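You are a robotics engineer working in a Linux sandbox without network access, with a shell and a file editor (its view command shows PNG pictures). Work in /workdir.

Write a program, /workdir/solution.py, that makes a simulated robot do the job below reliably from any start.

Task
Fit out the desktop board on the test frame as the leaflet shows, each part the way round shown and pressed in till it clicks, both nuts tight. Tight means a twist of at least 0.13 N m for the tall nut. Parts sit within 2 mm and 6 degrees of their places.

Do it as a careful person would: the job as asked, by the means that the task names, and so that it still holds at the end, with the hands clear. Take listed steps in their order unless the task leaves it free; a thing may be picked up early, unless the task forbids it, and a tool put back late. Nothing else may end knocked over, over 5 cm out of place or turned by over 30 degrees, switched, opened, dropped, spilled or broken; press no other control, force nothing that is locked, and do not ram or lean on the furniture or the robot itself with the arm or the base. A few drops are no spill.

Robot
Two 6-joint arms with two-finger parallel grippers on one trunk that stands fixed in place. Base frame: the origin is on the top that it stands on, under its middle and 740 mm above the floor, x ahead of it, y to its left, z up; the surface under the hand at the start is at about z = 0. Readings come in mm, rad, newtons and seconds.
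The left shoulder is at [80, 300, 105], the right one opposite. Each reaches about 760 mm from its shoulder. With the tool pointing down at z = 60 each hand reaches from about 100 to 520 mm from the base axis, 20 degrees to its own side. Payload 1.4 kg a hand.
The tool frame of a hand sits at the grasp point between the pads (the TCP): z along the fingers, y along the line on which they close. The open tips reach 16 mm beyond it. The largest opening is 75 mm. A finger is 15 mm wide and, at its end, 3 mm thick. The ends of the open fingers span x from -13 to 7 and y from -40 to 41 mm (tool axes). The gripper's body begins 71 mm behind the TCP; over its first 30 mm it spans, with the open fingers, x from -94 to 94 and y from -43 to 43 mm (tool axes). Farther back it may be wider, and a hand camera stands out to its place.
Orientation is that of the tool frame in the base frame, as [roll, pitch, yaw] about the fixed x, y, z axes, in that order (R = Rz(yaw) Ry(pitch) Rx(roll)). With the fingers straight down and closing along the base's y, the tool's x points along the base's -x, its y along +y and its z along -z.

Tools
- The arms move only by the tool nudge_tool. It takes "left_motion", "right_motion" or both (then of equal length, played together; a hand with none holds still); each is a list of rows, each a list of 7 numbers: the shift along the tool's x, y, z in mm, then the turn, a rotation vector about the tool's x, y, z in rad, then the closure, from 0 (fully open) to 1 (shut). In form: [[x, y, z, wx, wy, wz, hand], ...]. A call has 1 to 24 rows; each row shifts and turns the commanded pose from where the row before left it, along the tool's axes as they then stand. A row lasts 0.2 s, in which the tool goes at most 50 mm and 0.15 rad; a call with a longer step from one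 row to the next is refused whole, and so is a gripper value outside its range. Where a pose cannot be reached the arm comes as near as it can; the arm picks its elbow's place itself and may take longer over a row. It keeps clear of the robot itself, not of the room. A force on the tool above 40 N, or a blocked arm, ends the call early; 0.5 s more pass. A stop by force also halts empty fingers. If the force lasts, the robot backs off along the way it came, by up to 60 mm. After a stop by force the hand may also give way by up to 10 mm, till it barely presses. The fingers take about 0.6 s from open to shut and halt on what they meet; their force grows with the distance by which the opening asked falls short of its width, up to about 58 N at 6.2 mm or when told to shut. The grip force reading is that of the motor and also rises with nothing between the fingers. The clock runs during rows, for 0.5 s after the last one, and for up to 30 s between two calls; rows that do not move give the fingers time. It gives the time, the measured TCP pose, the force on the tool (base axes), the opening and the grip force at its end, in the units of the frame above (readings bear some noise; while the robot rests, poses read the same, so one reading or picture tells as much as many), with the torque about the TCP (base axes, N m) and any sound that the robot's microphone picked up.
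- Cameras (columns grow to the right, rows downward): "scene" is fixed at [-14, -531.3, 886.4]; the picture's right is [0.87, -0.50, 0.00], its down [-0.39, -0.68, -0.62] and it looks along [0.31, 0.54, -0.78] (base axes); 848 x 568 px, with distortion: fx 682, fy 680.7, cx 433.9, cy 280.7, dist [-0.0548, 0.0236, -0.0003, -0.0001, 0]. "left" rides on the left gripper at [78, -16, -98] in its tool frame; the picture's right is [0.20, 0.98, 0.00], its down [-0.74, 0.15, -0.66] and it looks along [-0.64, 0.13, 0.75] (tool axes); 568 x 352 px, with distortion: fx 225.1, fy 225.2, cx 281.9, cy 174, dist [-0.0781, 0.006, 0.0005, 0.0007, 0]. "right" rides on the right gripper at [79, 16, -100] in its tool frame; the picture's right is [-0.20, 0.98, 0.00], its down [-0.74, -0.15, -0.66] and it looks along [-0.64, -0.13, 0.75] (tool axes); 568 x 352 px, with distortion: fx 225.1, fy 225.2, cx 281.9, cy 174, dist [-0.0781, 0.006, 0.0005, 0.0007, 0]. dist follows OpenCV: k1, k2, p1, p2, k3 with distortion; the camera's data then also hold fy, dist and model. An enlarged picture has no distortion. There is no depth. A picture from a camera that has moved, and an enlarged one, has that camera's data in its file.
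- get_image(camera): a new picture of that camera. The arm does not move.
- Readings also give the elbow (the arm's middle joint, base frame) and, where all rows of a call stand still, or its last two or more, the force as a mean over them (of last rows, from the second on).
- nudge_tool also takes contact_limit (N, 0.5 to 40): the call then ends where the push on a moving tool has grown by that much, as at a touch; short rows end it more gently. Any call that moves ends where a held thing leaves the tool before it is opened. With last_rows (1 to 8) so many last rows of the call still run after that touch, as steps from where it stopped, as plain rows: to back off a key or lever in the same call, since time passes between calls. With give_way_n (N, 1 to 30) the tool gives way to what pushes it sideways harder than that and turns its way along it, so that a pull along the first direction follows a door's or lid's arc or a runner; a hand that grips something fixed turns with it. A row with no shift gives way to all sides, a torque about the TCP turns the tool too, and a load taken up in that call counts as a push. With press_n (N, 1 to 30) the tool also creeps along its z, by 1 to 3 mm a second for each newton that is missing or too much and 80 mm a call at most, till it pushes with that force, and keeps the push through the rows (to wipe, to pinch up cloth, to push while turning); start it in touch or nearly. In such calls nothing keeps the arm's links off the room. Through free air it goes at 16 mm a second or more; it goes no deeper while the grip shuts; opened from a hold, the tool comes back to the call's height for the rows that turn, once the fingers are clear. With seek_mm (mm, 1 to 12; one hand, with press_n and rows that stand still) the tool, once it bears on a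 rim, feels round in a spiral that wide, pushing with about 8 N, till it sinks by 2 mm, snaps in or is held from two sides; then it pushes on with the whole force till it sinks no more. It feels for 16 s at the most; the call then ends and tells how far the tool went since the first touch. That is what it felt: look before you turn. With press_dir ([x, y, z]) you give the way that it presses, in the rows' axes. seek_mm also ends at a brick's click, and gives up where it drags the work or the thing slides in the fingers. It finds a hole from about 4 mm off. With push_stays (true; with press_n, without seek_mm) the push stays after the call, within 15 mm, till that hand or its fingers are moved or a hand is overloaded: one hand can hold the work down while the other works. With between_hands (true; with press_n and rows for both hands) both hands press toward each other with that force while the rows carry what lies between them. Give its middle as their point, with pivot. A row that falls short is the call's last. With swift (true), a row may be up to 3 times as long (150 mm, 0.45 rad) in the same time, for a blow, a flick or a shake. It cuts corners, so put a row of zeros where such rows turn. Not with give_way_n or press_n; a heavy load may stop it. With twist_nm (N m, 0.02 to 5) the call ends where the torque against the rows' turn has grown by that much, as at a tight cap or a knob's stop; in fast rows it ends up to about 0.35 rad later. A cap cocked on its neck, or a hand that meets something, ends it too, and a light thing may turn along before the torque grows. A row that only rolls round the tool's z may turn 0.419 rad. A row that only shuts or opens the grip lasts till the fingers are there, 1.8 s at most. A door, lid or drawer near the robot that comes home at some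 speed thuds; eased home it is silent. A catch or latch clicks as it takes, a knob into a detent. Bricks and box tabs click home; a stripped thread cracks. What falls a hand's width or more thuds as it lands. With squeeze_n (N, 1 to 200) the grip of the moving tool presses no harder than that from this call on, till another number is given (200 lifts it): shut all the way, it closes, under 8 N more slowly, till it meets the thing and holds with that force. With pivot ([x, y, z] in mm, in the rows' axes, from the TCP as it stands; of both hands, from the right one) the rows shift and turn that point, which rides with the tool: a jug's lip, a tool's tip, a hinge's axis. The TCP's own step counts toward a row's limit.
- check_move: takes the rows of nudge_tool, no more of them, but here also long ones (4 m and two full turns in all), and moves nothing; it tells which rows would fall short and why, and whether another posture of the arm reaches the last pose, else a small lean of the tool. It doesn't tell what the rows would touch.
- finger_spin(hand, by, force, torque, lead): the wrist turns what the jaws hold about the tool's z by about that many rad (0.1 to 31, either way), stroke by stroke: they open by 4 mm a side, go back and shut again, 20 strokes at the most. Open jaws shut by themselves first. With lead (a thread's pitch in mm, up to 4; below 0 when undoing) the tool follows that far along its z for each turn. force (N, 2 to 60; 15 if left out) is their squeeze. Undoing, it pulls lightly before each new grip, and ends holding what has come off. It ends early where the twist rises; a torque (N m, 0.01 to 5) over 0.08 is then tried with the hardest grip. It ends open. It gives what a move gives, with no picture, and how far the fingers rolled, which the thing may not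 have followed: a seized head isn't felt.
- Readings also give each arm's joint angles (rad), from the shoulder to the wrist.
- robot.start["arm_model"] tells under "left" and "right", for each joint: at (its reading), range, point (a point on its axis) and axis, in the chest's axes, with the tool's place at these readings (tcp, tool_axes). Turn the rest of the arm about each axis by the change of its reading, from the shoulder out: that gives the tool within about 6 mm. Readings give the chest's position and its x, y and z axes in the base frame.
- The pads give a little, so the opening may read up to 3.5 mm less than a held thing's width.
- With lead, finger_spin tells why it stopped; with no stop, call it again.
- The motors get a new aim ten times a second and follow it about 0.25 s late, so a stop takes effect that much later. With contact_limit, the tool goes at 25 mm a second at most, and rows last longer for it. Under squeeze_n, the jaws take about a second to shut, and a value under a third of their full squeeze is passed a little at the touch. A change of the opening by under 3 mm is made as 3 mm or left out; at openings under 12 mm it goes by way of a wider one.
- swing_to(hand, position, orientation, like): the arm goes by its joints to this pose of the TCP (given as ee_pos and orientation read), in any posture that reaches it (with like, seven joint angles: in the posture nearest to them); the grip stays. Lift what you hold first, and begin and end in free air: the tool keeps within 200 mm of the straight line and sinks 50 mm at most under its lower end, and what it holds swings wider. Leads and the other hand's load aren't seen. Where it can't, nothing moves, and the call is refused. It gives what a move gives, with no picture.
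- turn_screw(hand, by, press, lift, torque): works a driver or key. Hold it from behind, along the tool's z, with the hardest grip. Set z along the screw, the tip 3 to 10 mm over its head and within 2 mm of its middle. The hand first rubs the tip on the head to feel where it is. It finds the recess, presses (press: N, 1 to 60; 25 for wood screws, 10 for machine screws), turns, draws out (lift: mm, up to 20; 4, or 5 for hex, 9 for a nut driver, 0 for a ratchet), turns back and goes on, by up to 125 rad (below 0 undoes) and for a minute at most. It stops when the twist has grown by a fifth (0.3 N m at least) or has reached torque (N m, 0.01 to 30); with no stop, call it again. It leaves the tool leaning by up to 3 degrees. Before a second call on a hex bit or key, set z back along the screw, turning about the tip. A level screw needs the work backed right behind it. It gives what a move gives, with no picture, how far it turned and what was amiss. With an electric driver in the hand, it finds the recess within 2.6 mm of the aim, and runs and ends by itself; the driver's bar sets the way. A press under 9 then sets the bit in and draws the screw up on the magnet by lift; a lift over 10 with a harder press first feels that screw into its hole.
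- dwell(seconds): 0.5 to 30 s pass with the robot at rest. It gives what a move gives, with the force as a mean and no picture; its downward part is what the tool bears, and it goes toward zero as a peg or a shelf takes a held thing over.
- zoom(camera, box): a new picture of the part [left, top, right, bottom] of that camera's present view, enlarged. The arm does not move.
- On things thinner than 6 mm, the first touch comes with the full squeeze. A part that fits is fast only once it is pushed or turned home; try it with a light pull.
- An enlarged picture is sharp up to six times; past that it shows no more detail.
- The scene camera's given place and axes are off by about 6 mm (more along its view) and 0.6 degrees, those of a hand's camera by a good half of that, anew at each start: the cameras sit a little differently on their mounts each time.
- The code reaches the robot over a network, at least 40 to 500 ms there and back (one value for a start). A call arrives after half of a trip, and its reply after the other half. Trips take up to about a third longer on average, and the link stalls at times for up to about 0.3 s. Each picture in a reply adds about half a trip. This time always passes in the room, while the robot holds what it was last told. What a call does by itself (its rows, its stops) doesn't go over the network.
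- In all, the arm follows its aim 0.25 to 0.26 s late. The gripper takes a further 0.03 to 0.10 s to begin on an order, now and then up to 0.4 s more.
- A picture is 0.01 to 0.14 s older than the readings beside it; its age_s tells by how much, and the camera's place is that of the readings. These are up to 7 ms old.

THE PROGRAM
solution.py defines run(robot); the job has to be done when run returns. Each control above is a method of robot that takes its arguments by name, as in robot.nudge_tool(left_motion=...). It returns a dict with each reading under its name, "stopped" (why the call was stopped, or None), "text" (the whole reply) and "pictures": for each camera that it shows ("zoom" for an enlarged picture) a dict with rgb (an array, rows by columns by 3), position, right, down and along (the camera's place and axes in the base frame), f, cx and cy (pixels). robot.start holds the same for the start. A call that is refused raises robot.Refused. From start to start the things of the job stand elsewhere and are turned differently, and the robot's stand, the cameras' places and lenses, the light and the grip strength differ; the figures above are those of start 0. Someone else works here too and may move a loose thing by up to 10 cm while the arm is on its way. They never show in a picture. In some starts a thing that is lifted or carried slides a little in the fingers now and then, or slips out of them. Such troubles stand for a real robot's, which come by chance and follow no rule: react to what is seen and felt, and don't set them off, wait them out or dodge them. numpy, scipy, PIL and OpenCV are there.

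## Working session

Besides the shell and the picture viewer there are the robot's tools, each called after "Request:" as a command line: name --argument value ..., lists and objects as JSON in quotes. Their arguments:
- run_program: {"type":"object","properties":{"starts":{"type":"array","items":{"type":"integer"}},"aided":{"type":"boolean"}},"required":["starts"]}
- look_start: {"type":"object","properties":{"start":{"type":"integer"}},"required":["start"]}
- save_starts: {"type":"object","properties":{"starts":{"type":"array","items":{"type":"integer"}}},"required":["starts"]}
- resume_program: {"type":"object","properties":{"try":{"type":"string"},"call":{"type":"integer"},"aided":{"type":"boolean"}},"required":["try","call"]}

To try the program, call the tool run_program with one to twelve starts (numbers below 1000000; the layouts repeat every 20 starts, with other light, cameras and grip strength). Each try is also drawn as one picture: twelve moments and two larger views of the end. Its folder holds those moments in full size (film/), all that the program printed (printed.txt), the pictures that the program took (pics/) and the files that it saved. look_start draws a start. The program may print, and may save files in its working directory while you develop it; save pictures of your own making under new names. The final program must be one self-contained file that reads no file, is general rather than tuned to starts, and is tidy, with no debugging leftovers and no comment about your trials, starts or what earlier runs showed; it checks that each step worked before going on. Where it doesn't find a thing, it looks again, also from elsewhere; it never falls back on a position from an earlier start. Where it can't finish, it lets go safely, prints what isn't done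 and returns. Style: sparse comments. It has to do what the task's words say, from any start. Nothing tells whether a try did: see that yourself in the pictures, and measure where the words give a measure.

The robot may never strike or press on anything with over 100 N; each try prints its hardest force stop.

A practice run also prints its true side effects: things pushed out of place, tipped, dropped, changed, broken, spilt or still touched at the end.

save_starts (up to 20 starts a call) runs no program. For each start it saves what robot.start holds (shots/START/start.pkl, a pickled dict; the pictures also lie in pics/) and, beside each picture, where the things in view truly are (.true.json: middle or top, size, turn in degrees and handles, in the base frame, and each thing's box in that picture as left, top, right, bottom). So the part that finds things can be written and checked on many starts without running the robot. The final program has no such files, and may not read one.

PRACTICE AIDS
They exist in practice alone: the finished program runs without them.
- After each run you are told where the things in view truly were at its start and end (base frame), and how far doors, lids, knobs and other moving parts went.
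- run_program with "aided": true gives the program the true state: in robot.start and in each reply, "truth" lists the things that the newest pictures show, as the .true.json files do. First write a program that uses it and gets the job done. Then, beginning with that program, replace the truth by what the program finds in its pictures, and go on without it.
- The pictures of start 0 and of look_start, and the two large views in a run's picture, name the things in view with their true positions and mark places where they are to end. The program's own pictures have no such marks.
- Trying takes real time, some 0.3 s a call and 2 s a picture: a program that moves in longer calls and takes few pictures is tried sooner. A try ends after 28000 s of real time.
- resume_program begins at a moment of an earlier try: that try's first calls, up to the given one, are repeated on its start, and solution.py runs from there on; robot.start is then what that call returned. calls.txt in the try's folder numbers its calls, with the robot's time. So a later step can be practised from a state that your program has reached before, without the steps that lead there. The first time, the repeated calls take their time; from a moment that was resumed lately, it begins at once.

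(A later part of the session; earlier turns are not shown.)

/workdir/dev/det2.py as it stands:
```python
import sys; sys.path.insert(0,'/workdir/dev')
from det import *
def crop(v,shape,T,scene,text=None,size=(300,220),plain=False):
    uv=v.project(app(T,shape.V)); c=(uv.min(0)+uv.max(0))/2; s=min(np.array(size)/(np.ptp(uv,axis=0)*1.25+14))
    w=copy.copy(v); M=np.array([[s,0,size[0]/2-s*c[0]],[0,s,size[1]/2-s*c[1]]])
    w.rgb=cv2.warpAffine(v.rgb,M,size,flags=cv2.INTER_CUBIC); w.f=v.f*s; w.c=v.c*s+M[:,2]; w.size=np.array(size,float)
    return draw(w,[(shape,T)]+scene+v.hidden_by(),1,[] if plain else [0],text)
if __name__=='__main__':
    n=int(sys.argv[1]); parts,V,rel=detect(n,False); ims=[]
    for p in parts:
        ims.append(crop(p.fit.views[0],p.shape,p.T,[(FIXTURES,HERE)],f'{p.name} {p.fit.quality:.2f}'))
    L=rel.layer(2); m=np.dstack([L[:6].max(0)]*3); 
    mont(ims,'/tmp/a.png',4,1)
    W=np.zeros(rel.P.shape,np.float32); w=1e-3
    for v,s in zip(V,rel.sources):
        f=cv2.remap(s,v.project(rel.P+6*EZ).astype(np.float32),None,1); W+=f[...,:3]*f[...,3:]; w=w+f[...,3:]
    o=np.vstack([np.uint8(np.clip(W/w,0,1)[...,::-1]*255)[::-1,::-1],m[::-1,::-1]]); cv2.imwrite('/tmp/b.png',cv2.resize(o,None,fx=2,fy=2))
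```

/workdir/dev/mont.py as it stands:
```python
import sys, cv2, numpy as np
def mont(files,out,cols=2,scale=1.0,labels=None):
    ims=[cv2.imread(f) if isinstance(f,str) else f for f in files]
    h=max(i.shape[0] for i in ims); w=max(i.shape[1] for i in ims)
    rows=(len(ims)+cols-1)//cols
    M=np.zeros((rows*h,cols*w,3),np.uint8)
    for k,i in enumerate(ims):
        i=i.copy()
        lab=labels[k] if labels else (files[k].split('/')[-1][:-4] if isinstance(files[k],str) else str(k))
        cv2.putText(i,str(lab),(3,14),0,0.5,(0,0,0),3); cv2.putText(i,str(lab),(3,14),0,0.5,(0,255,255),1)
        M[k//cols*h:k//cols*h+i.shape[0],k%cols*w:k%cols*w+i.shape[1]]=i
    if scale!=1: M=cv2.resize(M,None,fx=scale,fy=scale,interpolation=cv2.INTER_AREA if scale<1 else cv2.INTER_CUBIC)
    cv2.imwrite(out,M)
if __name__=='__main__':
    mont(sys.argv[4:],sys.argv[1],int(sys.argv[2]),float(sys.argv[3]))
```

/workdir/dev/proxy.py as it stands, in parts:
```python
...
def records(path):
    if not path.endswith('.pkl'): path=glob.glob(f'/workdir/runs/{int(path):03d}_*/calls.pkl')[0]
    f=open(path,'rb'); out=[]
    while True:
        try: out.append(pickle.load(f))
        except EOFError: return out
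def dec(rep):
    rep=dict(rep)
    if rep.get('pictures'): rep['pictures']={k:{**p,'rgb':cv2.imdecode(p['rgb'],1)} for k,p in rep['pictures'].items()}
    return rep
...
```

```bash
cd /workdir && cat src/i_plan.py src/j_handle.py dev/exp1.py dev/hooks.py dev/gk.py
```

```text
# ---------------------------------------------------------------- planning grips

STANDOFF, LIFT, HANDOVER = 28.0, 30.0, 1.6


def clears_part(arm, part, grip, slack):
    """Whether a hand that opens by slack touches the part with its pads only."""
    hand = hand_model(arm.side, round(grip.width + 1), slack=slack)
    return hand.distance(app(inv(grip.G), part.shape.cloud(2.5)), 1) > 0.1


def hands_apart(arm, grip, other):
    """The room between two hands on one part."""
    if grip.G[:3, 2] @ other.G[:3, 2] > 0.6:
        return -1.0
    M, rooms = inv(grip.G) @ other.G, []
    for side, a, b, T in (arm.side, grip, other, M), (-arm.side, other, grip, inv(M)):
        hand = hand_model(side, round(a.width), slack=12.0)
        rooms.append(hand.distance(app(T, hand_cloud(-side, b.width)), 8))
        if rooms[-1] < 1.5:
            break
    return min(rooms)


class Planner(Surveyor):
    """Chooses grips: one to pick a part up, one to fit it, and handovers between them."""

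    def access(self, arm, part, T, grip, scene):
        """The cost of a grip on a part at T, and how wide to open for it."""
        tool = T @ grip.G
        q = arm.joints(np.array([tool, tool @ shift(0, 0, -STANDOFF), shift(0, 0, LIFT) @ tool]))
        cost, best = grip.cost + np.mean(strain(q)), (np.inf, None)
        if np.isfinite(cost) and Posture(arm, q[0], grip.width).room(scene, 2) > 0.4:
            for slack, extra in (16.0, 0), (10.0, 0.15), (6.0, 0.5):
                opening = min(grip.width + slack, OPEN)
                if cost + extra < best[0] and clears_part(arm, part, grip, slack):
                    room = Posture(arm, q[0], opening).room(scene, 4)
                    if room > 0.4:
                        best = min(best, (cost + extra + 0.5 / room - 0.125, opening))
        return best

    def options(self, arm, part, T, grips, fitting, most):
        """Costs of the grips that an arm can have on a part at T, the cheapest first."""
        if not grips:
            return []
        scene, tools = self.scene(part), T @ np.array([grip.G for grip in grips])
        lean = np.arccos(np.clip(-tools[:, 2, 2], -1, 1))
        penalty = np.where(lean < part.lean, 4 * lean ** 2, np.inf) if fitting else lean ** 2
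        rough = np.nan_to_num(penalty + strain(arm.joints(tools)) + [grip.cost for grip in grips], nan=np.inf,
                              posinf=np.inf)
        found = []
        for k in np.argsort(rough):
            if len(found) == most or rough[k] == np.inf:
                break
            cost = self.access(arm, part, T, grips[k], scene)[0]
            if cost < np.inf:
                found.append((cost + penalty[k], grips[k]))
        return sorted(found, key=lambda option: option[0])

    def meeting(self, arm, part, grip, other):
        """Where the part can pass from the arm's grip to the other arm's: the cost and the part's pose."""
        chance = np.random.default_rng(1)
        T = arm.base @ pose(Rotation.random(6000, chance).as_matrix(),
                            chance.uniform([140, -110, 130], [300, 110, 260], (6000, 3))) @ shift(-part.shape.centre)
        back = shift(0, 0, -STANDOFF - 10)
        q = [hand.joints(T @ g.G @ move) for move in (HERE, back) for hand, g in ((arm, grip), (arm.other, other))]
        cost = sum(map(strain, q)) / 2 + 0.1 * sum(np.sum((j[:, 4:] - [PI / 2, 0]) ** 2, 1) for j in q[:2])
        cost = np.nan_to_num(cost + (T[:, 2, 3] - 100) / 400, nan=np.inf, posinf=np.inf)
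        scene = self.scene(part)
        for k in np.argsort(cost)[:60]:
            if cost[k] < np.inf:
                a, b = Posture(arm, q[0][k], grip.width), Posture(arm.other, q[1][k], other.width + 16)
                if (min(a.cloud[:, 2].min(), b.cloud[:, 2].min()) > 45 and a.links_apart(b) > 5
                        and min(a.room(scene, 25), b.room(scene, 25)) >= 25):
                    return 0.5 * cost[k], T[k]
        return np.inf, None

    def plan(self, part):
        """The cheapest chain of (arm, grip) from where the part is to its seat."""
        ends, starts, best = {}, {}, (np.inf, None)
        for arm in self.arms:
            found = self.options(arm, part, part.above(part.drop), [grip for grip in part.grips if grip.fits], True, 48 // part.turns)
            ends[arm] = [(cost, grip.moved(S @ grip.G)) for cost, grip in found for S in part.twins]
            if part.holder is None:
                starts[arm] = self.options(arm, part, part.T, part.grips, False, 120)
                costs = {grip: cost - grip.cost for cost, grip in ends[arm]}
                direct = [(cost + costs[grip], grip) for cost, grip in self.options(arm, part, part.T, list(costs), False, 40)]
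            else:
                starts[arm] = [(0.0, part.grip)] * (part.holder is arm)
                direct = [(cost - 1, part.grip) for cost, _ in self.endings(part)] * (part.holder is arm)
            for cost, grip in direct:
                best = min(best, (cost, [(arm, grip)]), key=lambda plan: plan[0])

        @lru_cache(maxsize=None)
        def passing(arm, grip, other):
            room = hands_apart(arm, grip, other)
            return HANDOVER + 2 / room - 0.25 if room >= 1.5 else np.inf

        def consider(cost, links):
            nonlocal best
            for check in passing, lambda arm, a, b: self.meeting(arm, part, a, b)[0]:
                for (arm, a), (_, b) in zip(links, links[1:]):
                    if cost < best[0]:
                        cost += check(arm, a, b)
            if cost < best[0]:
                best = cost, links

        for arm in self.arms:
            pairs = [(a + b, first, last) for a, first in starts[arm] for b, last in ends[arm.other]]
            for cost, first, last in sorted(pairs, key=lambda pair: pair[0])[:2500]:
                if cost + HANDOVER + 0.25 < best[0]:
                    consider(cost, [(arm, first), (arm.other, last)])
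        for arm in self.arms:
            if starts[arm] and ends[arm] and starts[arm][0][0] + ends[arm][0][0] + 2 * HANDOVER + 0.5 < best[0]:
                middles = [part.grips[k] for k in self.chance.permutation(len(part.grips))[:400]]
                middles = [grip for grip in middles if clears_part(arm.other, part, grip, 10.0)]
                chains = [(a + middle.cost + b, first, middle, last) for a, first in starts[arm][:40:4]
                          for middle in middles for b, last in ends[arm][:24:3]]
                for cost, first, middle, last in sorted(chains, key=lambda chain: chain[0]):
                    if cost + 2 * HANDOVER + 0.8 < best[0]:
                        consider(cost, [(arm, first), (arm.other, middle), (arm, last)])
        self.cost = best[0]
        return best[1]

    def endings(self, part):
        """The ways to seat a part as it is held: their costs, and its grip as seen from the seat."""
        grips = [part.grip.moved(S @ part.grip.G) for S in part.twins if part.grip.fits]
        return self.options(part.holder, part, part.above(part.drop), grips, True, 24)


# ---------------------------------------------------------------- handling parts

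def widen(spread, move, turn):
    return np.linalg.cholesky(spread @ spread.T + np.diag(np.repeat([move, turn], 3) ** 2))


class Handler(Planner):
    """Picks parts up, passes them between the hands and brings them to their sockets, by sight."""

    def around(self, part):
        return [(TABLE, HERE)] + self.loose(part)

    def aim(self, arm, part, points, cost):
        """Takes the arm's camera to where it sees the points well."""
        near = max(140.0, 1.3 * norm(np.ptp(points, axis=0)))
        self.travel(arm, self.viewpoint(arm, points, near + np.array([0, 50, 110, 190]), cost, [part]))

    def close_views(self, part, T):
        """Two pictures of a lying part from different sides."""
        arm = self.left if app(inv(self.left.base), T[:3, 3])[1] > 0 else self.right
        self.park(arm.other)
        views, points, first = [], part.outline(T), np.zeros(3)
        for _ in range(2):
            self.aim(arm, part, points, lambda ways, q: 6 * (ways[:, 2] - 0.8) ** 2 + 3 * (ways @ first - 0.45) ** 2)
            views.append(self.shoot(arm, points, 18))
            first = unit(views[-1].C[:3, 3] - points.mean(0))
        return views

    def inspect(self, part):
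        views = self.close_views(part, part.T)
        fits = [try_pose(part.shape, part.T @ pose(rz(roll)), views, self.around(part), 2.5, 0.3)
                for roll in part.rolls]
        fit = max(fits, key=lambda fit: fit.quality)
        part.T, part.spread = fit.T, fit.spread
        return fit

    def sight(self, part, arms, points, spares, blur, anchor=True):
        """Fits a part and the cameras to new pictures, and corrects the arms' places by that."""
        holder, views = part.holder, []
        for arm in arms:
            views += [self.shoot(arm, P, spare, arm) for P, spare in zip(points, spares)]
        for view in views:
            view.doubt = np.diag(np.repeat([1.0, 0.005], 3))
        T = part.T if holder is None else holder.tool @ part.in_hand
        fit = Fit(part.shape, T, part.spread, views, self.around(part), blur, anchor, holder, 0.2)
        if fit.edges > 0.4:
            for arm, view in {view.arm: view for view in views}.items():
                arm.fix = view.C @ inv(view.rough) @ arm.fix
            part.T, part.spread = fit.T, widen(fit.spread, 0.1, 0.003)
            if holder:
                part.in_hand = inv(holder.tool) @ fit.T
                part.grip = part.grip.moved(inv(part.in_hand))
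        return fit

    def close_on(self, arm, part, grip):
        """Takes an open hand from its standoff to the grip, by sight, and shuts it."""
        for back in 12, 0:
            fit = self.sight(part, [arm] + [part.holder] * bool(part.holder), [part.outline()], [10], 2 if back else 1,
                             part.holder is None)
            if fit.edges < 0.4:
                raise Trouble(f"the {part.name} is not where it was")
            self.line(arm, part.T @ grip.G @ shift(0, 0, -back), 8, 1)
        self.jaws(arm, 0)
        if not -4 < arm.opening - grip.width < 2.5:
            raise Trouble(f"the {part.name} is not between the fingers")

    def take_up(self, arm, part, grip):
        if part.holder:
            part.holder.load = None
        pads = inv(arm.tool) @ part.T @ grip.G
        pads = turned(pads, swing(pads[:3, 1], EY), app(pads, 8 * EZ))
        pads[1, 3] = 0
        arm.load, part.holder, part.in_hand, part.grip = part, arm, pads @ inv(grip.G), grip
        part.spread = widen(part.spread, 1.0, 0.04)

    def check_hold(self, part):
        fit = self.sight(part, [part.holder], [part.outline(part.holder.tool @ part.in_hand)], [8], 2, False)
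        if fit.edges < 0.4:
            raise Trouble(f"the {part.name} is not in the hand")

    def pick(self, part, arm, grip):
        opening = self.access(arm, part, part.T, grip, self.scene(part))[1]
        self.park(arm.other)
        self.jaws(arm, opening)
        self.travel(arm, arm.joints(part.T @ grip.G @ shift(0, 0, -STANDOFF)))
        self.close_on(arm, part, grip)
        self.take_up(arm, part, grip)
        self.line(arm, shift(0, 0, LIFT) @ arm.tool, 6)
        self.check_hold(part)

    def hand_over(self, part, grip):
        giver, taker = part.holder, part.holder.other
        T = self.meeting(giver, part, part.grip, grip)[1]
        if T is None:
            raise Trouble(f"the hands find no place to pass the {part.name}")
        self.park(taker)
        self.travel(giver, giver.joints(T @ part.grip.G))
        part.T = giver.tool @ part.in_hand
        self.jaws(taker, min(grip.width + 12, OPEN))
        self.travel(taker, taker.joints(part.T @ grip.G @ shift(0, 0, -STANDOFF - 10)))
        self.close_on(taker, part, grip)
        self.jaws(giver, min(part.grip.width + 12, OPEN))
        self.take_up(taker, part, grip)
        self.line(giver, giver.tool @ shift(0, 0, -STANDOFF - 10), 10)
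        self.check_hold(part)

    def foot(self, part):
        """Points around the part's foot, from its seat up to where it hovers."""
        P = part.shape.cloud(part.shape.radius / 3)
        P = P[P[:, 2] < 9] * [1, 1, 0]
        return np.vstack([app(part.above(height), P) for height in (part.entry, part.entry + 10)])

    def steer(self, part, T, tries=4):
        """Brings a held part to T, watched by both cameras."""
        arm = part.holder
        for k in range(tries):
            wide = np.vstack([part.outline(arm.tool @ part.in_hand), self.foot(part)])
            fit = self.sight(part, self.arms, [wide, self.foot(part)], [30, 5], 1.2 if k else 2.5)
            miss = (part.outline() - part.outline(T)) * [1, 1, 0.5]
            if fit.edges < 0.4:
                raise Trouble(f"the {part.name} is not seen in the hand")
            if np.max(np.linalg.norm(miss, axis=1)) < 0.5:
                break
            self.line(arm, T @ part.grip.G, 3, 1)

    def hover(self, part):
        arm = part.holder
        grip = self.endings(part)[0][1]
        part.grip, part.in_hand = grip, inv(grip.G)
        part.spread = widen(np.zeros((6, 6)), 0.7, 0.02)
        self.park(arm.other)
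        self.travel(arm, arm.joints(part.above(part.entry + 22) @ grip.G))
        self.line(arm, part.above(part.entry + 6) @ grip.G, 8)
        own = unit((arm.tool @ arm.eye)[:3, 3] - part.seat[:3, 3])
        self.aim(arm.other, part, self.foot(part), lambda ways, q: 3 * (ways @ own) ** 2 + 3 * (ways[:, 2] - 0.45) ** 2)
        self.steer(part, part.above(part.entry + 4))

    def let_go(self, part):
        arm, T = part.holder, part.holder.tool @ part.in_hand
        self.jaws(arm, self.access(arm, part, part.above(part.drop), part.grip, self.scene(part))[1] or part.grip.width + 6)
        arm.load = part.holder = None
        part.T = T
        self.line(arm, arm.tool @ shift(0, 0, -STANDOFF), 8)
import sys; sys.path.insert(0,'/workdir/dev')
from hooks import *
import hooks
def setup(robot):
    robot=Log(robot); install(robot); r=Handler(robot); V=r.calibrate()
    rel=Relief(V,(-240,-460),(160,460)); P=rel.P; allowed=np.float32((abs(P[...,0])>100)|(abs(P[...,1])>118))
    r.things=[K() for K in KINDS]
    for k,p in enumerate(r.things): p.seat=shift(p.seats[sum(type(o) is type(p) for o in r.things[:k])])
    for p in sorted(r.things,key=lambda p:-np.prod(p.shape.high-p.shape.low)):
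        f=search(p,rel,r.around(p),allowed)[0]; p.T,p.spread=f.T,f.spread
    log('found',[len(a.sightings) for a in r.arms]); return r
def bring(r,p):
    r.inspect(p); pl=r.plan(p); r.pick(p,*pl[0])
    while len(pl:=r.plan(p))>1: r.hand_over(p,pl[1][1])
    r.hover(p)
def look(r,p,blur=1.5):
    p.spread=widen(p.spread,.5,.02); return r.sight(p,r.arms,[p.outline(p.holder.tool@p.in_hand if p.holder else None),r.foot(p)],[30,5],blur)
def still(r,arm,n,**k): return r.call('nudge_tool',**{arm.name+'_motion':[[0]*6+[arm.closure]]*n},**k)
def text(rep): log('TEXT',' | '.join(l for l in rep['text'].split('\n') if not l.startswith(('left_','right_','chest','t:'))))
def go(robot,names):
    r=setup(robot)
    for p in r.things:
        if not any(n in p.name for n in names): continue
        try:
            bring(r,p); arm=p.holder
            r.steer(p,p.above(p.entry+1.5),3)
            text(r.line(arm,p.above(max(p.drop,1))@p.grip.G,2,1,contact_limit=10)); look(r,p)
            d=[float(x) for x in arm.tool[:3,:3].T@-EZ]
            if isinstance(p,Nut):
                text(still(r,arm,3,press_n=4,press_dir=d)); look(r,p)
                for k in range(4):
                    rep=r.call('finger_spin',hand=arm.name,by=20,torque=.2,lead=.7); text(rep); arm.closure=1-arm.opening/OPEN; look(r,p)
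            elif not p.drop:
                for n in (8,16,30):
                    text(still(r,arm,6,press_n=n,press_dir=d)); look(r,p)
            r.let_go(p); look(r,p); r.park(arm.other)
        except Exception as e:
            log('FAIL',traceback.format_exc()[-700:])
            for a in r.arms:
                if a.load: return
from dbg import *
import os,traceback,builtins
LOG=None; ROBOT=None; NPIC=[0]
def log(*a):
    print(f'[{ROBOT.n} {ROBOT.t:.0f}s]',*a,file=LOG,flush=True)
def f1(v,n=1): return '('+' '.join(f'{x:.{n}f}' for x in v)+')'
def crop(v,shape,T,scene,text=None,size=(426,264),which=(0,1)):
    w=copy.copy(v); s=size[0]/v.size[0]
    w.rgb=cv2.resize(v.rgb,size,interpolation=cv2.INTER_AREA); w.f=v.f*s; w.c=(v.c+.5)*s-.5; w.size=np.array(size,float)
    return draw(w,[(shape,T),(FIXTURES,HERE)]+scene+v.hidden_by(),1,which,text)
def save_fit(fit,tag):
    os.makedirs('fits',exist_ok=True)
    mont([crop(v,fit.shape,fit.T,fit.scene,f'{tag} e{fit.edges:.2f} a{fit.anchored:.2f}' if k==0 else None) for k,v in enumerate(fit.views)],f'fits/{ROBOT.n:04d}_{tag}.jpg',len(fit.views),1,['']*9)
def install(robot,pics=True):
    global LOG,ROBOT
    ROBOT=robot; LOG=open('log.txt','w')
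    def sight(fit,dt,self,part,arms,*a,**k):
        s=f'  sight e{fit.edges:.2f} a{fit.anchored:.2f} c{fit.colours:.2f}'
        if part.seat is not None and gap(fit.T,part.seat)[0]<40: s+=' seat'+f1(tw(inv(part.seat)@fit.T))
        if part.holder: s+=' tip'+f1(app(part.grip.G,[-1,0,TIP]))+' z'+f1(part.grip.G[:3,2],2)
        for arm in arms: s+=f' {arm.name[0]}fix'+f1(arm.tool[:3,3]-(inv(arm.fix)@arm.tool)[:3,3])
        log(s,f'{dt:.1f}s')
        if pics: save_fit(fit,part.name[:4])
    wrap(Handler,'sight',sight)
    def insp(fit,dt,self,part):
        log(f'inspect {part.name} e{fit.edges:.2f} c{fit.colours:.2f} at',f1(fit.T[:3,3]),'z',f1(fit.T[:3,2],2),f'{dt:.1f}s')
        if pics: save_fit(fit,'i'+part.name[:4])
    wrap(Handler,'inspect',insp)
    def gs(g): return 'tip'+f1(app(g.G,[-1,0,TIP]),0)+' z'+f1(g.G[:3,2],1)+f' w{g.width}'
    wrap(Planner,'plan',lambda pl,dt,self,part:log('plan',part.name,f'{self.cost:.1f}',pl and [a.name[0]+' '+gs(g) for a,g in pl],f'{dt:.1f}s'))
    def call(rep,dt,self,control,**k):
        if control in('zoom','get_image'): return
        h='left' if 'left_motion' in k or k.get('hand')=='left' else 'right'; arm=getattr(self,h)
        opts={a:b for a,b in k.items() if 'motion' not in a}; rows=k.get(h+'_motion')
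        extra={a:b for a,b in rep.items() if not a.startswith(('left','right','chest')) and a not in('t','text','pictures','stopped','truth')}
        grip=rows and not np.any(np.array(rows)[:,:6])
        if opts or rep['stopped'] or extra or grip: log(f'  {h[0]} {control[:6]} {len(rows or [])} {opts} tip',f1(app(arm.tool,[0,0,TIP])),'F',f1(arm.force,0),f'open {arm.opening:.1f}',rep['stopped'] or '',extra or '')
    wrap(Rig,'call',call)
import sys; sys.path.insert(0,'/workdir/dev')
from det import *
from scipy.sparse import lil_matrix
def boardpos(n):
    for f in glob.glob(f'/workdir/shots/{n}/pics/*.true.json'):
        for th in json.load(open(f))['things']:
            if 'boot' in th['name']: return np.array([th['centre'][0]+70,th['centre'][1]+315,29.5])
            if 'processor' in th['name']: return np.array([th['centre'][0]+95,th['centre'][1]-175,29.5])
if __name__=='__main__':
  D=[]
  for n in range(20):
    V,L,R=survey(n)
    for a in (L,R):
        if len(a.sightings)<9: continue
        D.append(dict(n=n,side=a.side,B=boardpos(n),S=a.sightings,stated=a.stated_mount,mount=a.mount,err=a.errors,base=a.base))
  pickle.dump(D,open('/workdir/dev/sight.pkl','wb'))
  for s in(-1,1):
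    for name,f in(('base',lambda d:tw(shift(d['B'])@d['base'])),('mount',lambda d:tw(inv(d['stated'])@d['mount'])),('mount2',lambda d:np.r_[d['err'][12:15],np.degrees(d['err'][15:18])]),('off',lambda d:np.degrees(d['err'][:6])),('sag',lambda d:np.degrees(SAG+d['err'][18:])),('eye',lambda d:d['mount'][:3,3]),('stated',lambda d:d['stated'][:3,3])):
        X=np.array([f(d) for d in D if d['side']==s]); print(s,name,X.mean(0),X.std(0))
```

```bash
cd /workdir && cat dev/proxy.py dev/dbg.py dev/det.py dev/fv.py dev/pl.py dev/fake.py dev/build.py; cat solution.py
```

```text
import pickle,cv2,numpy as np,time,glob,copy
class Log:
    """wraps robot, logs every call"""
    def __init__(s,r):
        s.r=r; s.start=r.start; s.Refused=r.Refused; s.f=open('calls.pkl','wb'); s.n=0; s.t=0; s.put(('start',{},r.start))
    def put(s,rec):
        rep=dict(rec[2])
        if rep.get('pictures'): rep['pictures']={k:{**p,'rgb':cv2.imencode('.png',p['rgb'])[1]} for k,p in rep['pictures'].items()}
        pickle.dump((rec[0],rec[1],rep),s.f); s.f.flush()
    def __getattr__(s,name):
        def f(**k):
            try: rep=getattr(s.r,name)(**k)
            except s.Refused as e: s.put((name,k,{'refused':str(e)})); raise
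            s.n+=1; s.t=rep.get('t',s.t); s.put((name,k,rep)); return rep
        return f
def records(path):
    if not path.endswith('.pkl'): path=glob.glob(f'/workdir/runs/{int(path):03d}_*/calls.pkl')[0]
    f=open(path,'rb'); out=[]
    while True:
        try: out.append(pickle.load(f))
        except EOFError: return out
def dec(rep):
    rep=dict(rep)
    if rep.get('pictures'): rep['pictures']={k:{**p,'rgb':cv2.imdecode(p['rgb'],1)} for k,p in rep['pictures'].items()}
    return rep
class End(BaseException): pass
class Replay:
    class Refused(Exception): pass
    def __init__(s,run,upto=None):
        s.R=records(str(run))[:upto]; s.start=dec(s.R[0][2]); s.n=0; s.t=0
    def __getattr__(s,name):
        def f(**k):
            s.n+=1
            if s.n>=len(s.R): raise End('log ends')
            n,a,rep=s.R[s.n]
            if n!=name: raise End(f'diverged at {s.n}: {name} vs {n}')
            if 'refused' in rep: raise s.Refused(rep['refused'])
            s.t=rep.get('t',s.t); return dec(rep)
        return f
import sys,time; sys.path.insert(0,'/workdir/dev')
import sol
from sol import *
from proxy import *
from mont import mont
np.set_printoptions(precision=2,suppress=True,linewidth=170)
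def draw(view,scene,scale=1,which=None,text=None):
    im=cv2.resize(np.ascontiguousarray((np.clip(view.rgb[...,::-1],0,1)*255).astype(np.uint8)),None,fx=scale,fy=scale,interpolation=cv2.INTER_CUBIC)
    for k in (range(len(scene)) if which is None else which):
        e=Edges(view,[scene[k]]+scene[:k]+scene[k+1:],spacing=4/scale,most=4000)
        for u in e.uv: cv2.circle(im,tuple(np.round(((u+.5)*scale-.5)).astype(int)),0,(255,0,255) if k%2==0 else (0,255,255),-1)
    if text: cv2.putText(im,text,(3,im.shape[0]-6),0,.5,(0,0,0),3); cv2.putText(im,text,(3,im.shape[0]-6),0,.5,(0,255,255),1)
    return im
def tw(T): v=twist(T); return np.r_[v[:3],np.degrees(v[3:])]
def wrap(owner,name,after):
    f=getattr(owner,name)
    def g(*a,**k):
        t=time.process_time(); r=f(*a,**k); after(r,time.process_time()-t,*a,**k); return r
    setattr(owner,name,g)
import sys,glob,json; sys.path.insert(0,'/workdir/dev')
from dbg import *
def survey(n):
    f=sorted(glob.glob(f'/workdir/runs/*_start{n}/survey.pkl'))[-1]
    V,L,R=pickle.load(open(f,'rb'))
    for v in V: v.rgb=v.rgb.astype(np.float32)
    return V,L,R
def truth(n):
    T={}
    for f in glob.glob(f'/workdir/shots/{n}/pics/*.true.json'):
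        for th in json.load(open(f))['things']: T[th['name'],tuple(th['centre'])]=th
    B=[np.array(c)+[70,315,0] for (m,c) in T if 'boot' in m] or [np.array(c)+[95,-175,0] for (m,c) in T if 'processor' in m]; B=B[0]; B[2]=29.5
    return [(m,np.array(c)-B,th) for (m,c),th in T.items()]
KEY={'processor':'processor','cooler':'finned','nut':'nut','fan':'fan','memory stick':'memory','power module':'power','boot stick':'boot','beeper':'beeper','graphics card':'graphics','test card':'test card'}
def detect(n,verbose=True):
    V,L,R=survey(n); TR=truth(n); t=time.time()
    rel=Relief(V,(-240,-460),(160,460)); P=rel.P
    allowed=np.float32((abs(P[...,0])>100)|(abs(P[...,1])>118))
    parts=[K() for K in KINDS]; scene=[(TABLE,HERE)]; out=[]
    for p in sorted(parts,key=lambda p:-np.prod(p.shape.high-p.shape.low)):
        F=search(p,rel,scene,allowed); f=F[0]; p.T=f.T; p.fit=f; scene=scene+[(p.shape,p.T)]
        c=app(f.T,p.shape.centre); tr=[(norm(c-x),th) for m,x,th in TR if KEY[p.name] in m]
        d,th=min(tr,key=lambda a:a[0]) if tr else (-1,{'tilt':-1})
        tilt=np.degrees(angle(f.T[:3,2],EZ))
        other=[g for g in F if gap(g.T@shift(p.shape.centre),f.T@shift(p.shape.centre))[0]>12]
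        bad=d>7 or abs(tilt-th['tilt'])>12
        if bad or verbose or p.name in('nut','beeper'): out.append(f"{p.name[:4]}{'!' if bad else ''} {f.quality:.2f}/{other[0].quality if other else 0:.2f}"+(f"(d{d:.0f} t{tilt:.0f}/{th['tilt']} e{f.edges:.2f} c{f.colours:.2f})" if bad or verbose else ''))
    print(n,f'{time.time()-t:.0f}s',' '.join(out),flush=True)
    pickle.dump([p.T for p in parts],open(f'/workdir/dev/det/{n}.pkl','wb'))
    return parts,V,rel
if __name__=='__main__':
    for n in sys.argv[1:]: detect(int(n),len(sys.argv)<3)
import sys,glob; sys.path.insert(0,'/workdir/dev')
from mont import *
import os
if os.path.exists('/tmp/a.png'): os.remove('/tmp/a.png')
d=glob.glob(f'/workdir/runs/{sys.argv[1]}*')[0]; tiles=[]
for n in sys.argv[3:]:
    n,*k=n.split(':')
    for f in sorted(glob.glob(f'{d}/fits/{int(n):04d}_*')):
        im=cv2.imread(f); T=[im[:,x:x+426] for x in range(0,im.shape[1],426)]
        tiles+=[(t,f'{n}:{i}') for i,t in enumerate(T) if not k or str(i) in k[0]]
mont([t for t,_ in tiles],'/tmp/a.png',int(sys.argv[2]),1,[l for _,l in tiles])
import sys; sys.path.insert(0,'/workdir/dev')
from det import *
def gs(g): 
    p=app(g.G,[-1,0,TIP]); return f"tip{np.round(p).astype(int)} z{np.round(g.G[:3,2],1)} w{g.width}".replace('  ',' ').replace('[ ','[').replace(' 0. ',' 0 ')
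def world(n):
    V,L,R=survey(n); r=Planner.__new__(Planner); r.left,r.right=r.arms=L,R; r.chance=np.random.default_rng(0)
    r.things=[K() for K in KINDS]
    for p,T in zip(r.things,pickle.load(open(f'/workdir/dev/det/{n}.pkl','rb'))): p.T=T
    for k,p in enumerate(r.things): p.seat=shift(p.seats[sum(type(o) is type(p) for o in r.things[:k])])
    return r
if __name__=='__main__':
  for n in sys.argv[1:]:
    r=world(int(n)); out=[]; t0=time.time()
    for p in r.things:
        t=time.time(); pl=r.plan(p)
        if len(sys.argv)==2: print(p.name,f'{r.cost:.2f} {time.time()-t:.1f}s',pl and [a.name[0]+' '+gs(g) for a,g in pl])
        out.append(f"{p.name[:3]} "+(''.join(a.name[0] for a,g in pl)+f"{r.cost:.1f}/{np.degrees(angle(pl[-1][1].G[:3,2],-EZ)):.0f}" if pl else 'NONE'))
        p.T=p.seat
    print(n,f'{time.time()-t0:.0f}s',' '.join(out),flush=True)
import sys; sys.path.insert(0,'/workdir/dev')
from dbg import *
class Fake:
    class Refused(Exception): pass
    def __init__(s,n): s.start=pickle.load(open(f'/workdir/shots/{n}/start.pkl','rb')); s.st=dict(s.start); s.t=0
    def nudge_tool(s,**k):
        for h,sd in(('left',-1),('right',1)):
            if h+'_motion' in k:
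                T=pose(Rotation.from_euler('xyz',s.st[h+'_orientation']).as_matrix(),s.st[h+'_ee_pos'])
                for r in k[h+'_motion']:
                    assert norm(r[:3])<=50 and norm(r[3:6])<=.15,r
                    T=T@step(np.array(r[:6])); s.t+=.2
                s.t+=.8; s.st[h+'_opening']=75*(1-r[6]); s.st[h+'_ee_pos']=T[:3,3]; s.st[h+'_orientation']=Rotation.from_matrix(T[:3,:3]).as_euler('xyz'); s.st[h+'_joint angles']=np.insert(inverse(sd,T),2,0)
        return dict(s.st)
if __name__=='__main__':
  f=Fake(1); r=Surveyor(f); r.park(r.right); print(r.right.reading[:3,3])
  for a in r.arms:
    r.look_down(a,0,0,400,(-.25,.1,1),0); print(a.q,(a.tool@a.eye)[:3,3],a.tool[:3,3])
    for b in r.arms: b.rough_base=shift(-355,100,TABLE_Z)
    for l in BOARD_LOOKS+AREA_LOOKS:
        t=time.time(); r.look_down(a,*l); print(l,a.q,(a.tool@a.eye)[:3,3].round(),a.tool[:3,3].round(),round(f.t),round(time.time()-t,2))
    r.park(a)
import glob,sys
def source(upto='z'):
    return ''.join(open(f).read() for f in sorted(glob.glob('/workdir/src/[a-z]_*.py')) if f.split('/')[-1][0]<=upto)
if __name__=='__main__':
    s=source(); open('/workdir/dev/sol.py','w').write(s)
    if len(sys.argv)>1 and sys.argv[1]=='final': open('/workdir/solution.py','w').write(s)
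import sys; sys.path.insert(0,'/workdir/dev')
from exp1 import *
def run(robot): go(robot,['processor','cooler','nut','fan','memory','boot'])
```

```bash
cd /workdir && cat dev/fit8.py dev/cad.py | head -130; head -c 2500 runs/010_start0/log.txt; ls runs/010_start0/fits | head -30
```

```text
import sys; sys.path.insert(0,'/workdir/dev')
from det2 import *
import cad
O=pickle.load(open('/workdir/dev/close8.pkl','rb')); parts=all_parts()
key=sys.argv[1]; k=[i for i,p in enumerate(parts) if key in p.name][0]; part=parts[k]
builder={'graphics':cad.graphics,'power':cad.power,'beeper':cad.beeper,'test':cad.tester}[key]
bodies={};cams={};pairs=[];VV={}
for n in sorted({o['start'] for o in O}):
    if n in (7,9) or key=='beeper' and n==19: continue
    V,L,R=survey(n); Ts=pickle.load(open(f'/workdir/dev/det/{n}.pkl','rb')); views=[]
    scene=[(TABLE,HERE)]+[(p.shape,T) for p,T in zip(parts,Ts) if p is not part]
    for o in O:
        if o['start']==n and key in o['name']:
            a=R if o['th']['centre'][1]<0 else L
            v=View(o['pic'],o['C'],a.gain); v.own=[(hand_model(a.side,75,True),inv(a.eye))]; v.doubt=np.diag(POSE_NOISE*2); views.append(v)
    if not views: continue
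    T=Ts[k]; sh=Shape(builder())
    F=[Fit(sh,T@pose(rz(r)),spread_of(T,3,3,.25,.25),views,scene,3) for r in ([0] if key!='beeper' else np.arange(4)*PI/4)]
    f=max(F,key=lambda f:f.quality); f=Fit(sh,f.T,spread_of(T,3,3,.25,.25),views,scene,1); print(n,f'{f.edges:.2f} {f.colours:.2f}',end='; ')
    bodies[n]=[builder,f.T,[3,3,3,.2,.2,.2],f.T]
    for i,v in enumerate(views): cams[n,i]=[v.C,v.rough,(.7,.003)]; pairs.append((v,(n,i),n,[(FIXTURES,HERE)]+scene+v.hidden_by()))
cad.PAR["Gfx2.t"]=1.6
cad.bundle(bodies,cams,pairs,[float(x) for x in sys.argv[2].split(',')],par_sig=3,fixed=("Gfx2.t",),verbose=False); cad.save()
sh=Shape(builder()); mont([crop(v,sh,bodies[b][1],occ,size=(380,250)) for v,c,b,occ in pairs[::len(pairs)//8 or 1][:8]],'/tmp/a.png',4,1)
import sys,json,os; sys.path.insert(0,'/workdir/dev')
from sol import *
PF='/workdir/dev/params.json'
PAR=json.load(open(PF)) if os.path.exists(PF) else {}
USED=[]
def P(pre,**k):
    out=[]
    for n,v in k.items():
        n=pre+'.'+n; PAR.setdefault(n,float(v)); USED.append(n); out.append(PAR[n])
    return out
BLUE=(.27,.43,.66); WHITE=(.9,.88,.85); CREAM=(.88,.85,.72); ORANGE=(.9,.6,.2); DARK=(.24,.24,.25); BLACK=(.12,.12,.12); GOLD=(.88,.72,.35)
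GREY=(.62,.62,.63); STEEL=(.75,.73,.7); SLATE=(.47,.46,.46); MAT=(.45,.64,.51); PINK=(.9,.68,.72); RED=(.85,.28,.24); GREEN=(.33,.58,.36); YELLOW=(.95,.75,.2); TABLE=(.48,.47,.44); BROWN=(.4,.3,.22)
def board():
    S=prism(rounded(0,0,*P('pcb',sx=170,sy=200),3),-1.6,0,BLUE)
    a,b,z,r=P('tray',sx=200,sy=236,z=-9.6,r=8); S+=prism(rounded(0,0,a,b,r),P('tray',z0=-17)[0],z,GREY)
    x,y,a,h,g,gx=P('cpu',x=8,y=-17.5,s=45,h=3,gold=31,gx=0); S+=box(x,y,a,a,0,h,DARK)+box(x+gx,y,g,g,h,h+.05,GOLD)
    i,l,t,bv=P('cpu',inner=38.4,l=12,top=6,bev=1)
    for u in(-1,1):
        for v in(-1,1):
            S+=wall(0,x+u*(a/2-l),x+u*a/2,y+v*i/2,y+v*a/2,h,t,bv,DARK)+wall(1,y+v*(a/2-l),y+v*a/2,x+u*i/2,x+u*a/2,h,t,bv,DARK)
    a,b,c=P('tri',x=-21.8,y=12.2,l=9); S+=prism([(a,b),(a+c,b),(a,b-c)],0,.05,ORANGE)
    d,w,h,t,sd=P('stud',d=39.3,w=7,h=8,top=20.4,dia=3.8)
    for s in(-1,1): S+=rod(x,y+s*d,w,0,h,STEEL,faint=True)+rod(x,y+s*d,sd,h,t-1.2,STEEL)+loft(np.insert(ring(x,y+s*d,sd,12),2,t-1.2,1),np.insert(ring(x,y+s*d,2.2,12),2,t,1),STEEL,round_=True)
    x1,x2,y,w,i,h,l,tl,th,tw,bv,tb=P('mem',x1=-45.6,x2=-70.6,y=-19,w=7.5,i=1.8,h=6,l=134,tl=6,th=16,tw=7.5,bev=1,tb=2)
    for x in(x1,x2):
        for s in(-1,1):
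            S+=wall(1,y-l/2,y+l/2,x+s*i/2,x+s*w/2,0,h,bv,WHITE)+wall(0,x-tw/2,x+tw/2,y+s*l/2,y+s*(l/2+tl),0,th,tb,CREAM)
        S+=box(x,y,i,l,0,1,DARK,faint=True)
    for n,v,c in(('x16',(7.5,66.2,90,7.8,86,2,10,1),ORANGE),('x1',(37,92,28.3,7.4,24.5,2,10,1),WHITE),('beep',(68.5,26,8,14,4.4,9.4,8,1),CREAM),
                 ('usb',(68.3,-37,9,16,5,12.4,13,1),(.5,.55,.6)),('pow',(30.8,-89.4,57,14,52,9.5,11,1),WHITE)):
        x,y,a,b,i,j,h,bv=P(n,**dict(zip('x y sx sy ix iy h bev'.split(),v))); S+=pocket(x,y,a,b,i,j,0,h,bv,c)+box(x,y,i,j,0,2,DARK,faint=True)
    x,y,a,h=P('chipset',x=-52.3,y=81.7,s=21.5,h=5); S+=box(x,y,a,a,0,h,WHITE)
    x,y,d,a,h=P('choke',x=44.3,y=6.2,d=10,s=8,h=5)
    for k in range(6): S+=box(x,y-k*d,a,a,0,h,SLATE)
    d,h=P('cap',d=6.4,h=9)
    for k,c in enumerate([(50.5,43.3),(40.5,43.3),(70.8,-6),(55.6,-67.2),(45.7,-67.2)]): S+=rod(*P(f'cap{k}',x=c[0],y=c[1]),d,0,h,(.5,.58,.7),12,top=WHITE)
    a,h=P('chip',s=7,h=1)
    for k,c in enumerate([(52.7,17),(27.8,41.3),(-70,85),(70,78.7)]): S+=box(*P(f'chip{k}',x=c[0],y=c[1]),a,a,0,h,DARK)
    x,y,d,h=P('screw',x=80,y=95,d=5.5,h=1)
    for u in(-1,1):
        for v in(-1,1): S+=rod(u*x,v*y,d,0,h,STEEL,12)
    x,y,a,b=P('mark',x=30.8,y=-79.9,sx=10,sy=3); S+=box(x,y,a,b,0,.05,ORANGE)
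    return S
exec(open('/workdir/dev/cad2.py').read()) if os.path.exists('/workdir/dev/cad2.py') else None
def draw(view,scene,scale=1,which=None,C=None):
    im=cv2.resize(np.ascontiguousarray((view.rgb[...,::-1]*255).astype(np.uint8)),None,fx=scale,fy=scale,interpolation=cv2.INTER_CUBIC)
    for k in (range(len(scene)) if which is None else which):
        e=Edges(view,[scene[k]]+scene[:k]+scene[k+1:],spacing=4/scale,most=4000)
        for u in e.uv: cv2.circle(im,tuple(np.round(((u+.5)*scale-.5)).astype(int)),0,(255,0,255) if k%2==0 else (0,255,255),-1)
    return im
def bundle(bodies,cams,pairs,blurs,cam_sig=(3,.02),par_sig=1.0,verbose=True,fixed=()):
    """bodies: name->[builder,T,sigma6,T0]; cams: key->[C,C0]; pairs: (view,camkey,body,[occluder bodies])"""
    init=dict(PAR)
    for blur in blurs:
        shp={};dV={};names=[]
        for f in {b[0] for b in bodies.values()}:
            USED.clear(); shp[f]=Shape(f()); dV[f]={}
            for n in list(dict.fromkeys(USED)):
                init.setdefault(n,PAR[n])
                if n in fixed: continue
                PAR[n]+=1e-3; dV[f][n]=(np.vstack([np.vstack(s[:2]) for s in f()])-shp[f].V)/1e-3; PAR[n]-=1e-3
                if n not in names: names.append(n)
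        ix={n:i for i,n in enumerate(names)}; m=len(names)
        for k in [('c',k) for k in cams]+[('b',k) for k in bodies]: ix[k]=m; m+=6
        H=np.zeros((m,m)); g=np.zeros(m); tot=np.zeros(2)
        for n in names: H[ix[n],ix[n]]=1/par_sig**2; g[ix[n]]=(PAR[n]-init[n])/par_sig**2
        for k,c in cams.items():
            i=ix['c',k]; s=np.repeat(c[2] if len(c)>2 else cam_sig,3); H[i:i+6,i:i+6]+=np.diag(1/s**2); g[i:i+6]+=twist(inv(c[1])@c[0])/s**2
        for k,b in bodies.items():
            i=ix['b',k]; s=np.array(b[2],float); H[i:i+6,i:i+6]+=np.diag(1/s**2); g[i:i+6]+=twist(inv(b[3])@b[1])/s**2
        for v,ck,bk,occ in pairs:
            v.C=cams[ck][0]; f,T=bodies[bk][:2]
            e=Edges(v,[(shp[f],T)]+[(shp[bodies[o][0]],bodies[o][1]) if isinstance(o,str) else o for o in occ if o is not bk],spacing=4,most=1500)
            if len(e.X)<10: continue
            px=max(blur*e.scale,.9); e.search(2.5*px); M=inv(v.C)@T
            miss,w,J=e.pull(M,px); w=w/(1.2+.6*px)**2; tot+=e.match(M)
            gc=J[:,:3]@M[:3,:3].T; Jc=-np.c_[gc,np.cross(app(M,e.X),gc)]
            Jp=[np.sum(J[:,:3]*(d[e.ends[:,0]]*(1-e.t[:,None])+d[e.ends[:,1]]*e.t[:,None]),1) for d in dV[f].values()]
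            A=np.column_stack([J,Jc]+Jp); I=np.r_[ix['b',bk]+np.arange(6),ix['c',ck]+np.arange(6),[ix[n] for n in dV[f]]].astype(int)
            H[np.ix_(I,I)]+=A.T@(A*w[:,None]); g[I]+=A.T@(miss*w)
        d=-np.linalg.solve(H,g)*1.4
        for n in names: PAR[n]+=float(np.clip(d[ix[n]],-1.5*blur,1.5*blur))
        for k,c in cams.items(): c[0]=c[0]@step(d[ix['c',k]:][:6])
        for k,b in bodies.items(): b[1]=b[1]@step(d[ix['b',k]:][:6])
        if verbose: print(blur,round(tot[0]/tot[1],3),end='; ',flush=True)
    sd=np.sqrt(np.diag(np.linalg.inv(H))); last=None
    for n in names:
        a,b=n.split('.')
        if a!=last: print('\n'+a,end=': '); last=a
        print(f'{b}={PAR[n]:.2f}'+('?' if sd[ix[n]]>.15 else ''),end=' ')
    print()
def save(): json.dump(PAR,open(PF,'w'),indent=0)
[4 6s]   l nudge_ 1 {} tip (-57.2 25.3 276.2) F (-0 1 -1) open 30.4  
[6 8s]   l nudge_ 1 {} tip (-57.2 25.4 276.3) F (-0 0 -1) open 74.9  
[32 59s]   r nudge_ 1 {} tip (-27.6 -6.9 281.2) F (-1 -0 -2) open 30.0  
[34 61s]   r nudge_ 1 {} tip (-27.7 -7.1 281.3) F (0 -0 -0) open 74.6  
[57 107s] found [10, 10]
[61 133s] inspect processor e0.55 c0.69 at (-96.3 175.9 -9.6) z (0.01 -0.01 1.00) 0.5s
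[61 133s] plan processor 0.6 ['l tip(0 0 -1) z(0.0 0.0 -1.0) w37.5'] 0.1s
[62 135s]   l nudge_ 1 {} tip (-88.9 144.9 43.7) F (1 -2 1) open 53.1  
[64 137s]   sight e0.59 a0.00 c0.73 lfix(0.5 1.4 -0.6) 0.1s
[66 139s]   sight e0.60 a0.00 c0.68 lfix(0.5 1.4 -0.2) 0.1s
[68 143s]   l nudge_ 1 {} tip (-97.1 174.8 -10.4) F (0 -0 1) open 36.3  
[70 145s]   sight e0.64 a0.00 c0.66 tip(0.8 0.7 -0.8) z(0.02 0.00 -1.00) lfix(0.5 1.4 -0.2) 0.1s
[70 145s] plan processor 4.5 ['l tip(1 1 -1) z(0.0 0.0 -1.0) w37.5', 'r tip(0 0 2) z(0.0 0.0 1.0) w37.5', 'l tip(0 0 -1) z(0.0 0.0 -1.0) w37.5'] 0.1s
[72 151s]   r nudge_ 1 {} tip (-18.6 -430.1 207.9) F (2 -1 2) open 49.5  
[75 156s]   sight e0.65 a0.00 c0.59 tip(0.9 0.6 -0.8) z(0.02 -0.00 -1.00) rfix(-1.1 2.0 0.5) lfix(1.8 -1.6 1.0) 0.2s
[78 159s]   sight e0.65 a0.00 c0.67 tip(1.0 0.6 -0.9) z(0.02 -0.01 -1.00) rfix(-0.5 2.5 1.7) lfix(2.3 -1.7 1.9) 0.2s
[80 163s]   r nudge_ 1 {} tip (-153.4 -10.9 177.6) F (-1 -0 1) open 36.3  
[81 164s]   l nudge_ 1 {} tip (-154.3 -16.1 177.7) F (-1 1 -0) open 49.2  
[83 166s]   sight e0.90 a0.00 c0.66 tip(-0.0 -1.1 3.4) z(0.02 -0.01 1.00) rfix(-0.4 2.4 1.9) 0.1s
[83 166s] plan processor 2.5 ['r tip(-0 -1 3) z(0.0 -0.0 1.0) w37.5', 'l tip(0 0 -1) z(0.0 0.0 -1.0) w37.5'] 0.1s
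[86 173s]   l nudge_ 1 {} tip (-14.5 429.0 208.8) F (-3 -2 -3) open 49.2  
[89 177s]   sight e0.69 a0.00 c0.67 tip(-0.0 -1.1 3.4) z(0.02 -0.01 1.00) lfix(-0.4 -1.6 -0.6) rfix(-0.5 1.1 0.0) 0.2s
[92 180s]   sight e0.68 a0.00 c0.70 tip(-0.1 -1.0 3.2) z(0.01 -0.00 1.00) lfix(1.1 -2.9 0.4) rfix(-1.5 2.7 0.6) 0.1s
[94 184s]   l nudge_ 1 {} tip (-156.4 -18.0 175.3) F (-2 3 -0) open 36.3  
[95 185s]   r nudge_ 1 {} tip (-156.2 -11.1 175.7) F (1 1 1) open 49.2  
[97 187s]   sight e0.61 a0.00 c0.52 tip(0.9 0.6 -0.9) z(0.04 -0.02 -1.00) lfix(1.1 -2.9 0.4) 0.1s
[97 187s] plan processor 4.3 ['l tip(1 1 -1) z(0.0 -0.0 -1.0) w37.5', 'r tip(0 0 2) z(0.0 0.3 1.0) w37.5', 'l tip(0 0 -1) z(0.0 0.0 -1.0) w37.5'] 0.1s
[100 195s]   r nudge_ 1 {} tip (-16.7 -431.8 206.4) F (-2 1 -3) open 49.2  
[103 200s]   sight e0.68 a0.00 c0.60 tip(0.8 0.6 -0.7) z(0.04 -0061_iproc.jpg
0064_proc.jpg
0066_proc.jpg
0070_proc.jpg
0075_proc.jpg
0078_proc.jpg
0083_proc.jpg
0089_proc.jpg
0092_proc.jpg
0097_proc.jpg
0103_proc.jpg
0106_proc.jpg
0111_proc.jpg
0117_proc.jpg
0120_proc.jpg
```

```bash
cd /workdir && python3 dev/fv.py 010 3 61 66 70 83 && python3 -c "
import sys; sys.path.insert(0,'dev')
from proxy import *
R=records('10')
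for i in (61,66,70,83): 
    p=dec(R[i][2])['pictures']['zoom']; print(R[i][1],p['rgb'].shape,p['f'])
print(R[68][2]['text'])
"
```

```text
{'camera': 'left', 'box': [201, 31, 361, 130]} (351, 568, 3) 748.2
{'camera': 'left', 'box': [210, 99, 344, 182]} (351, 568, 3) 936.2
{'camera': 'left', 'box': [213, 110, 343, 191]} (351, 568, 3) 962.8
{'camera': 'right', 'box': [217, 106, 350, 188]} (351, 568, 3) 946.9
t: 143.2
left_ee_pos: [257.7, 168.7, 35.5]
left_orientation: [-3.131, 0.005, 3.093]
left_force: [-0.6, -0.4, 0.5]
left_mean force: [0.23, -0.28, 0.85]
left_ft_torque: [0.01, -0.02, 0.0]
left_opening: 36.3
left_gripper_force: 57.8
left_joint angles: [0.499, 0.072, 0.0, 2.115, 0.946, 1.564, 0.45]
left_elbow: [94.0, 281.0, 368.3]
right_ee_pos: [334.5, -430.5, 253.6]
right_orientation: [-3.128, 0.398, 2.697]
right_force: [0.7, -0.5, 0.7]
right_mean force: [0.15, 0.06, -0.02]
right_ft_torque: [-0.04, 0.03, 0.01]
right_opening: 74.6
right_gripper_force: 0.0
right_joint angles: [-0.435, 0.042, 0.0, 1.258, 1.443, 1.59, 0.01]
right_elbow: [87.9, -313.0, 369.1]
left joints allow a turn about the tool's z of: [2.618, -1.571]
chest position: [0.0, -0.1, 105.0]
chest axes: [[1.0, 0.0, 0.0], [0.0, 1.0, 0.0], [0.0, 0.0, 1.0]]
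```

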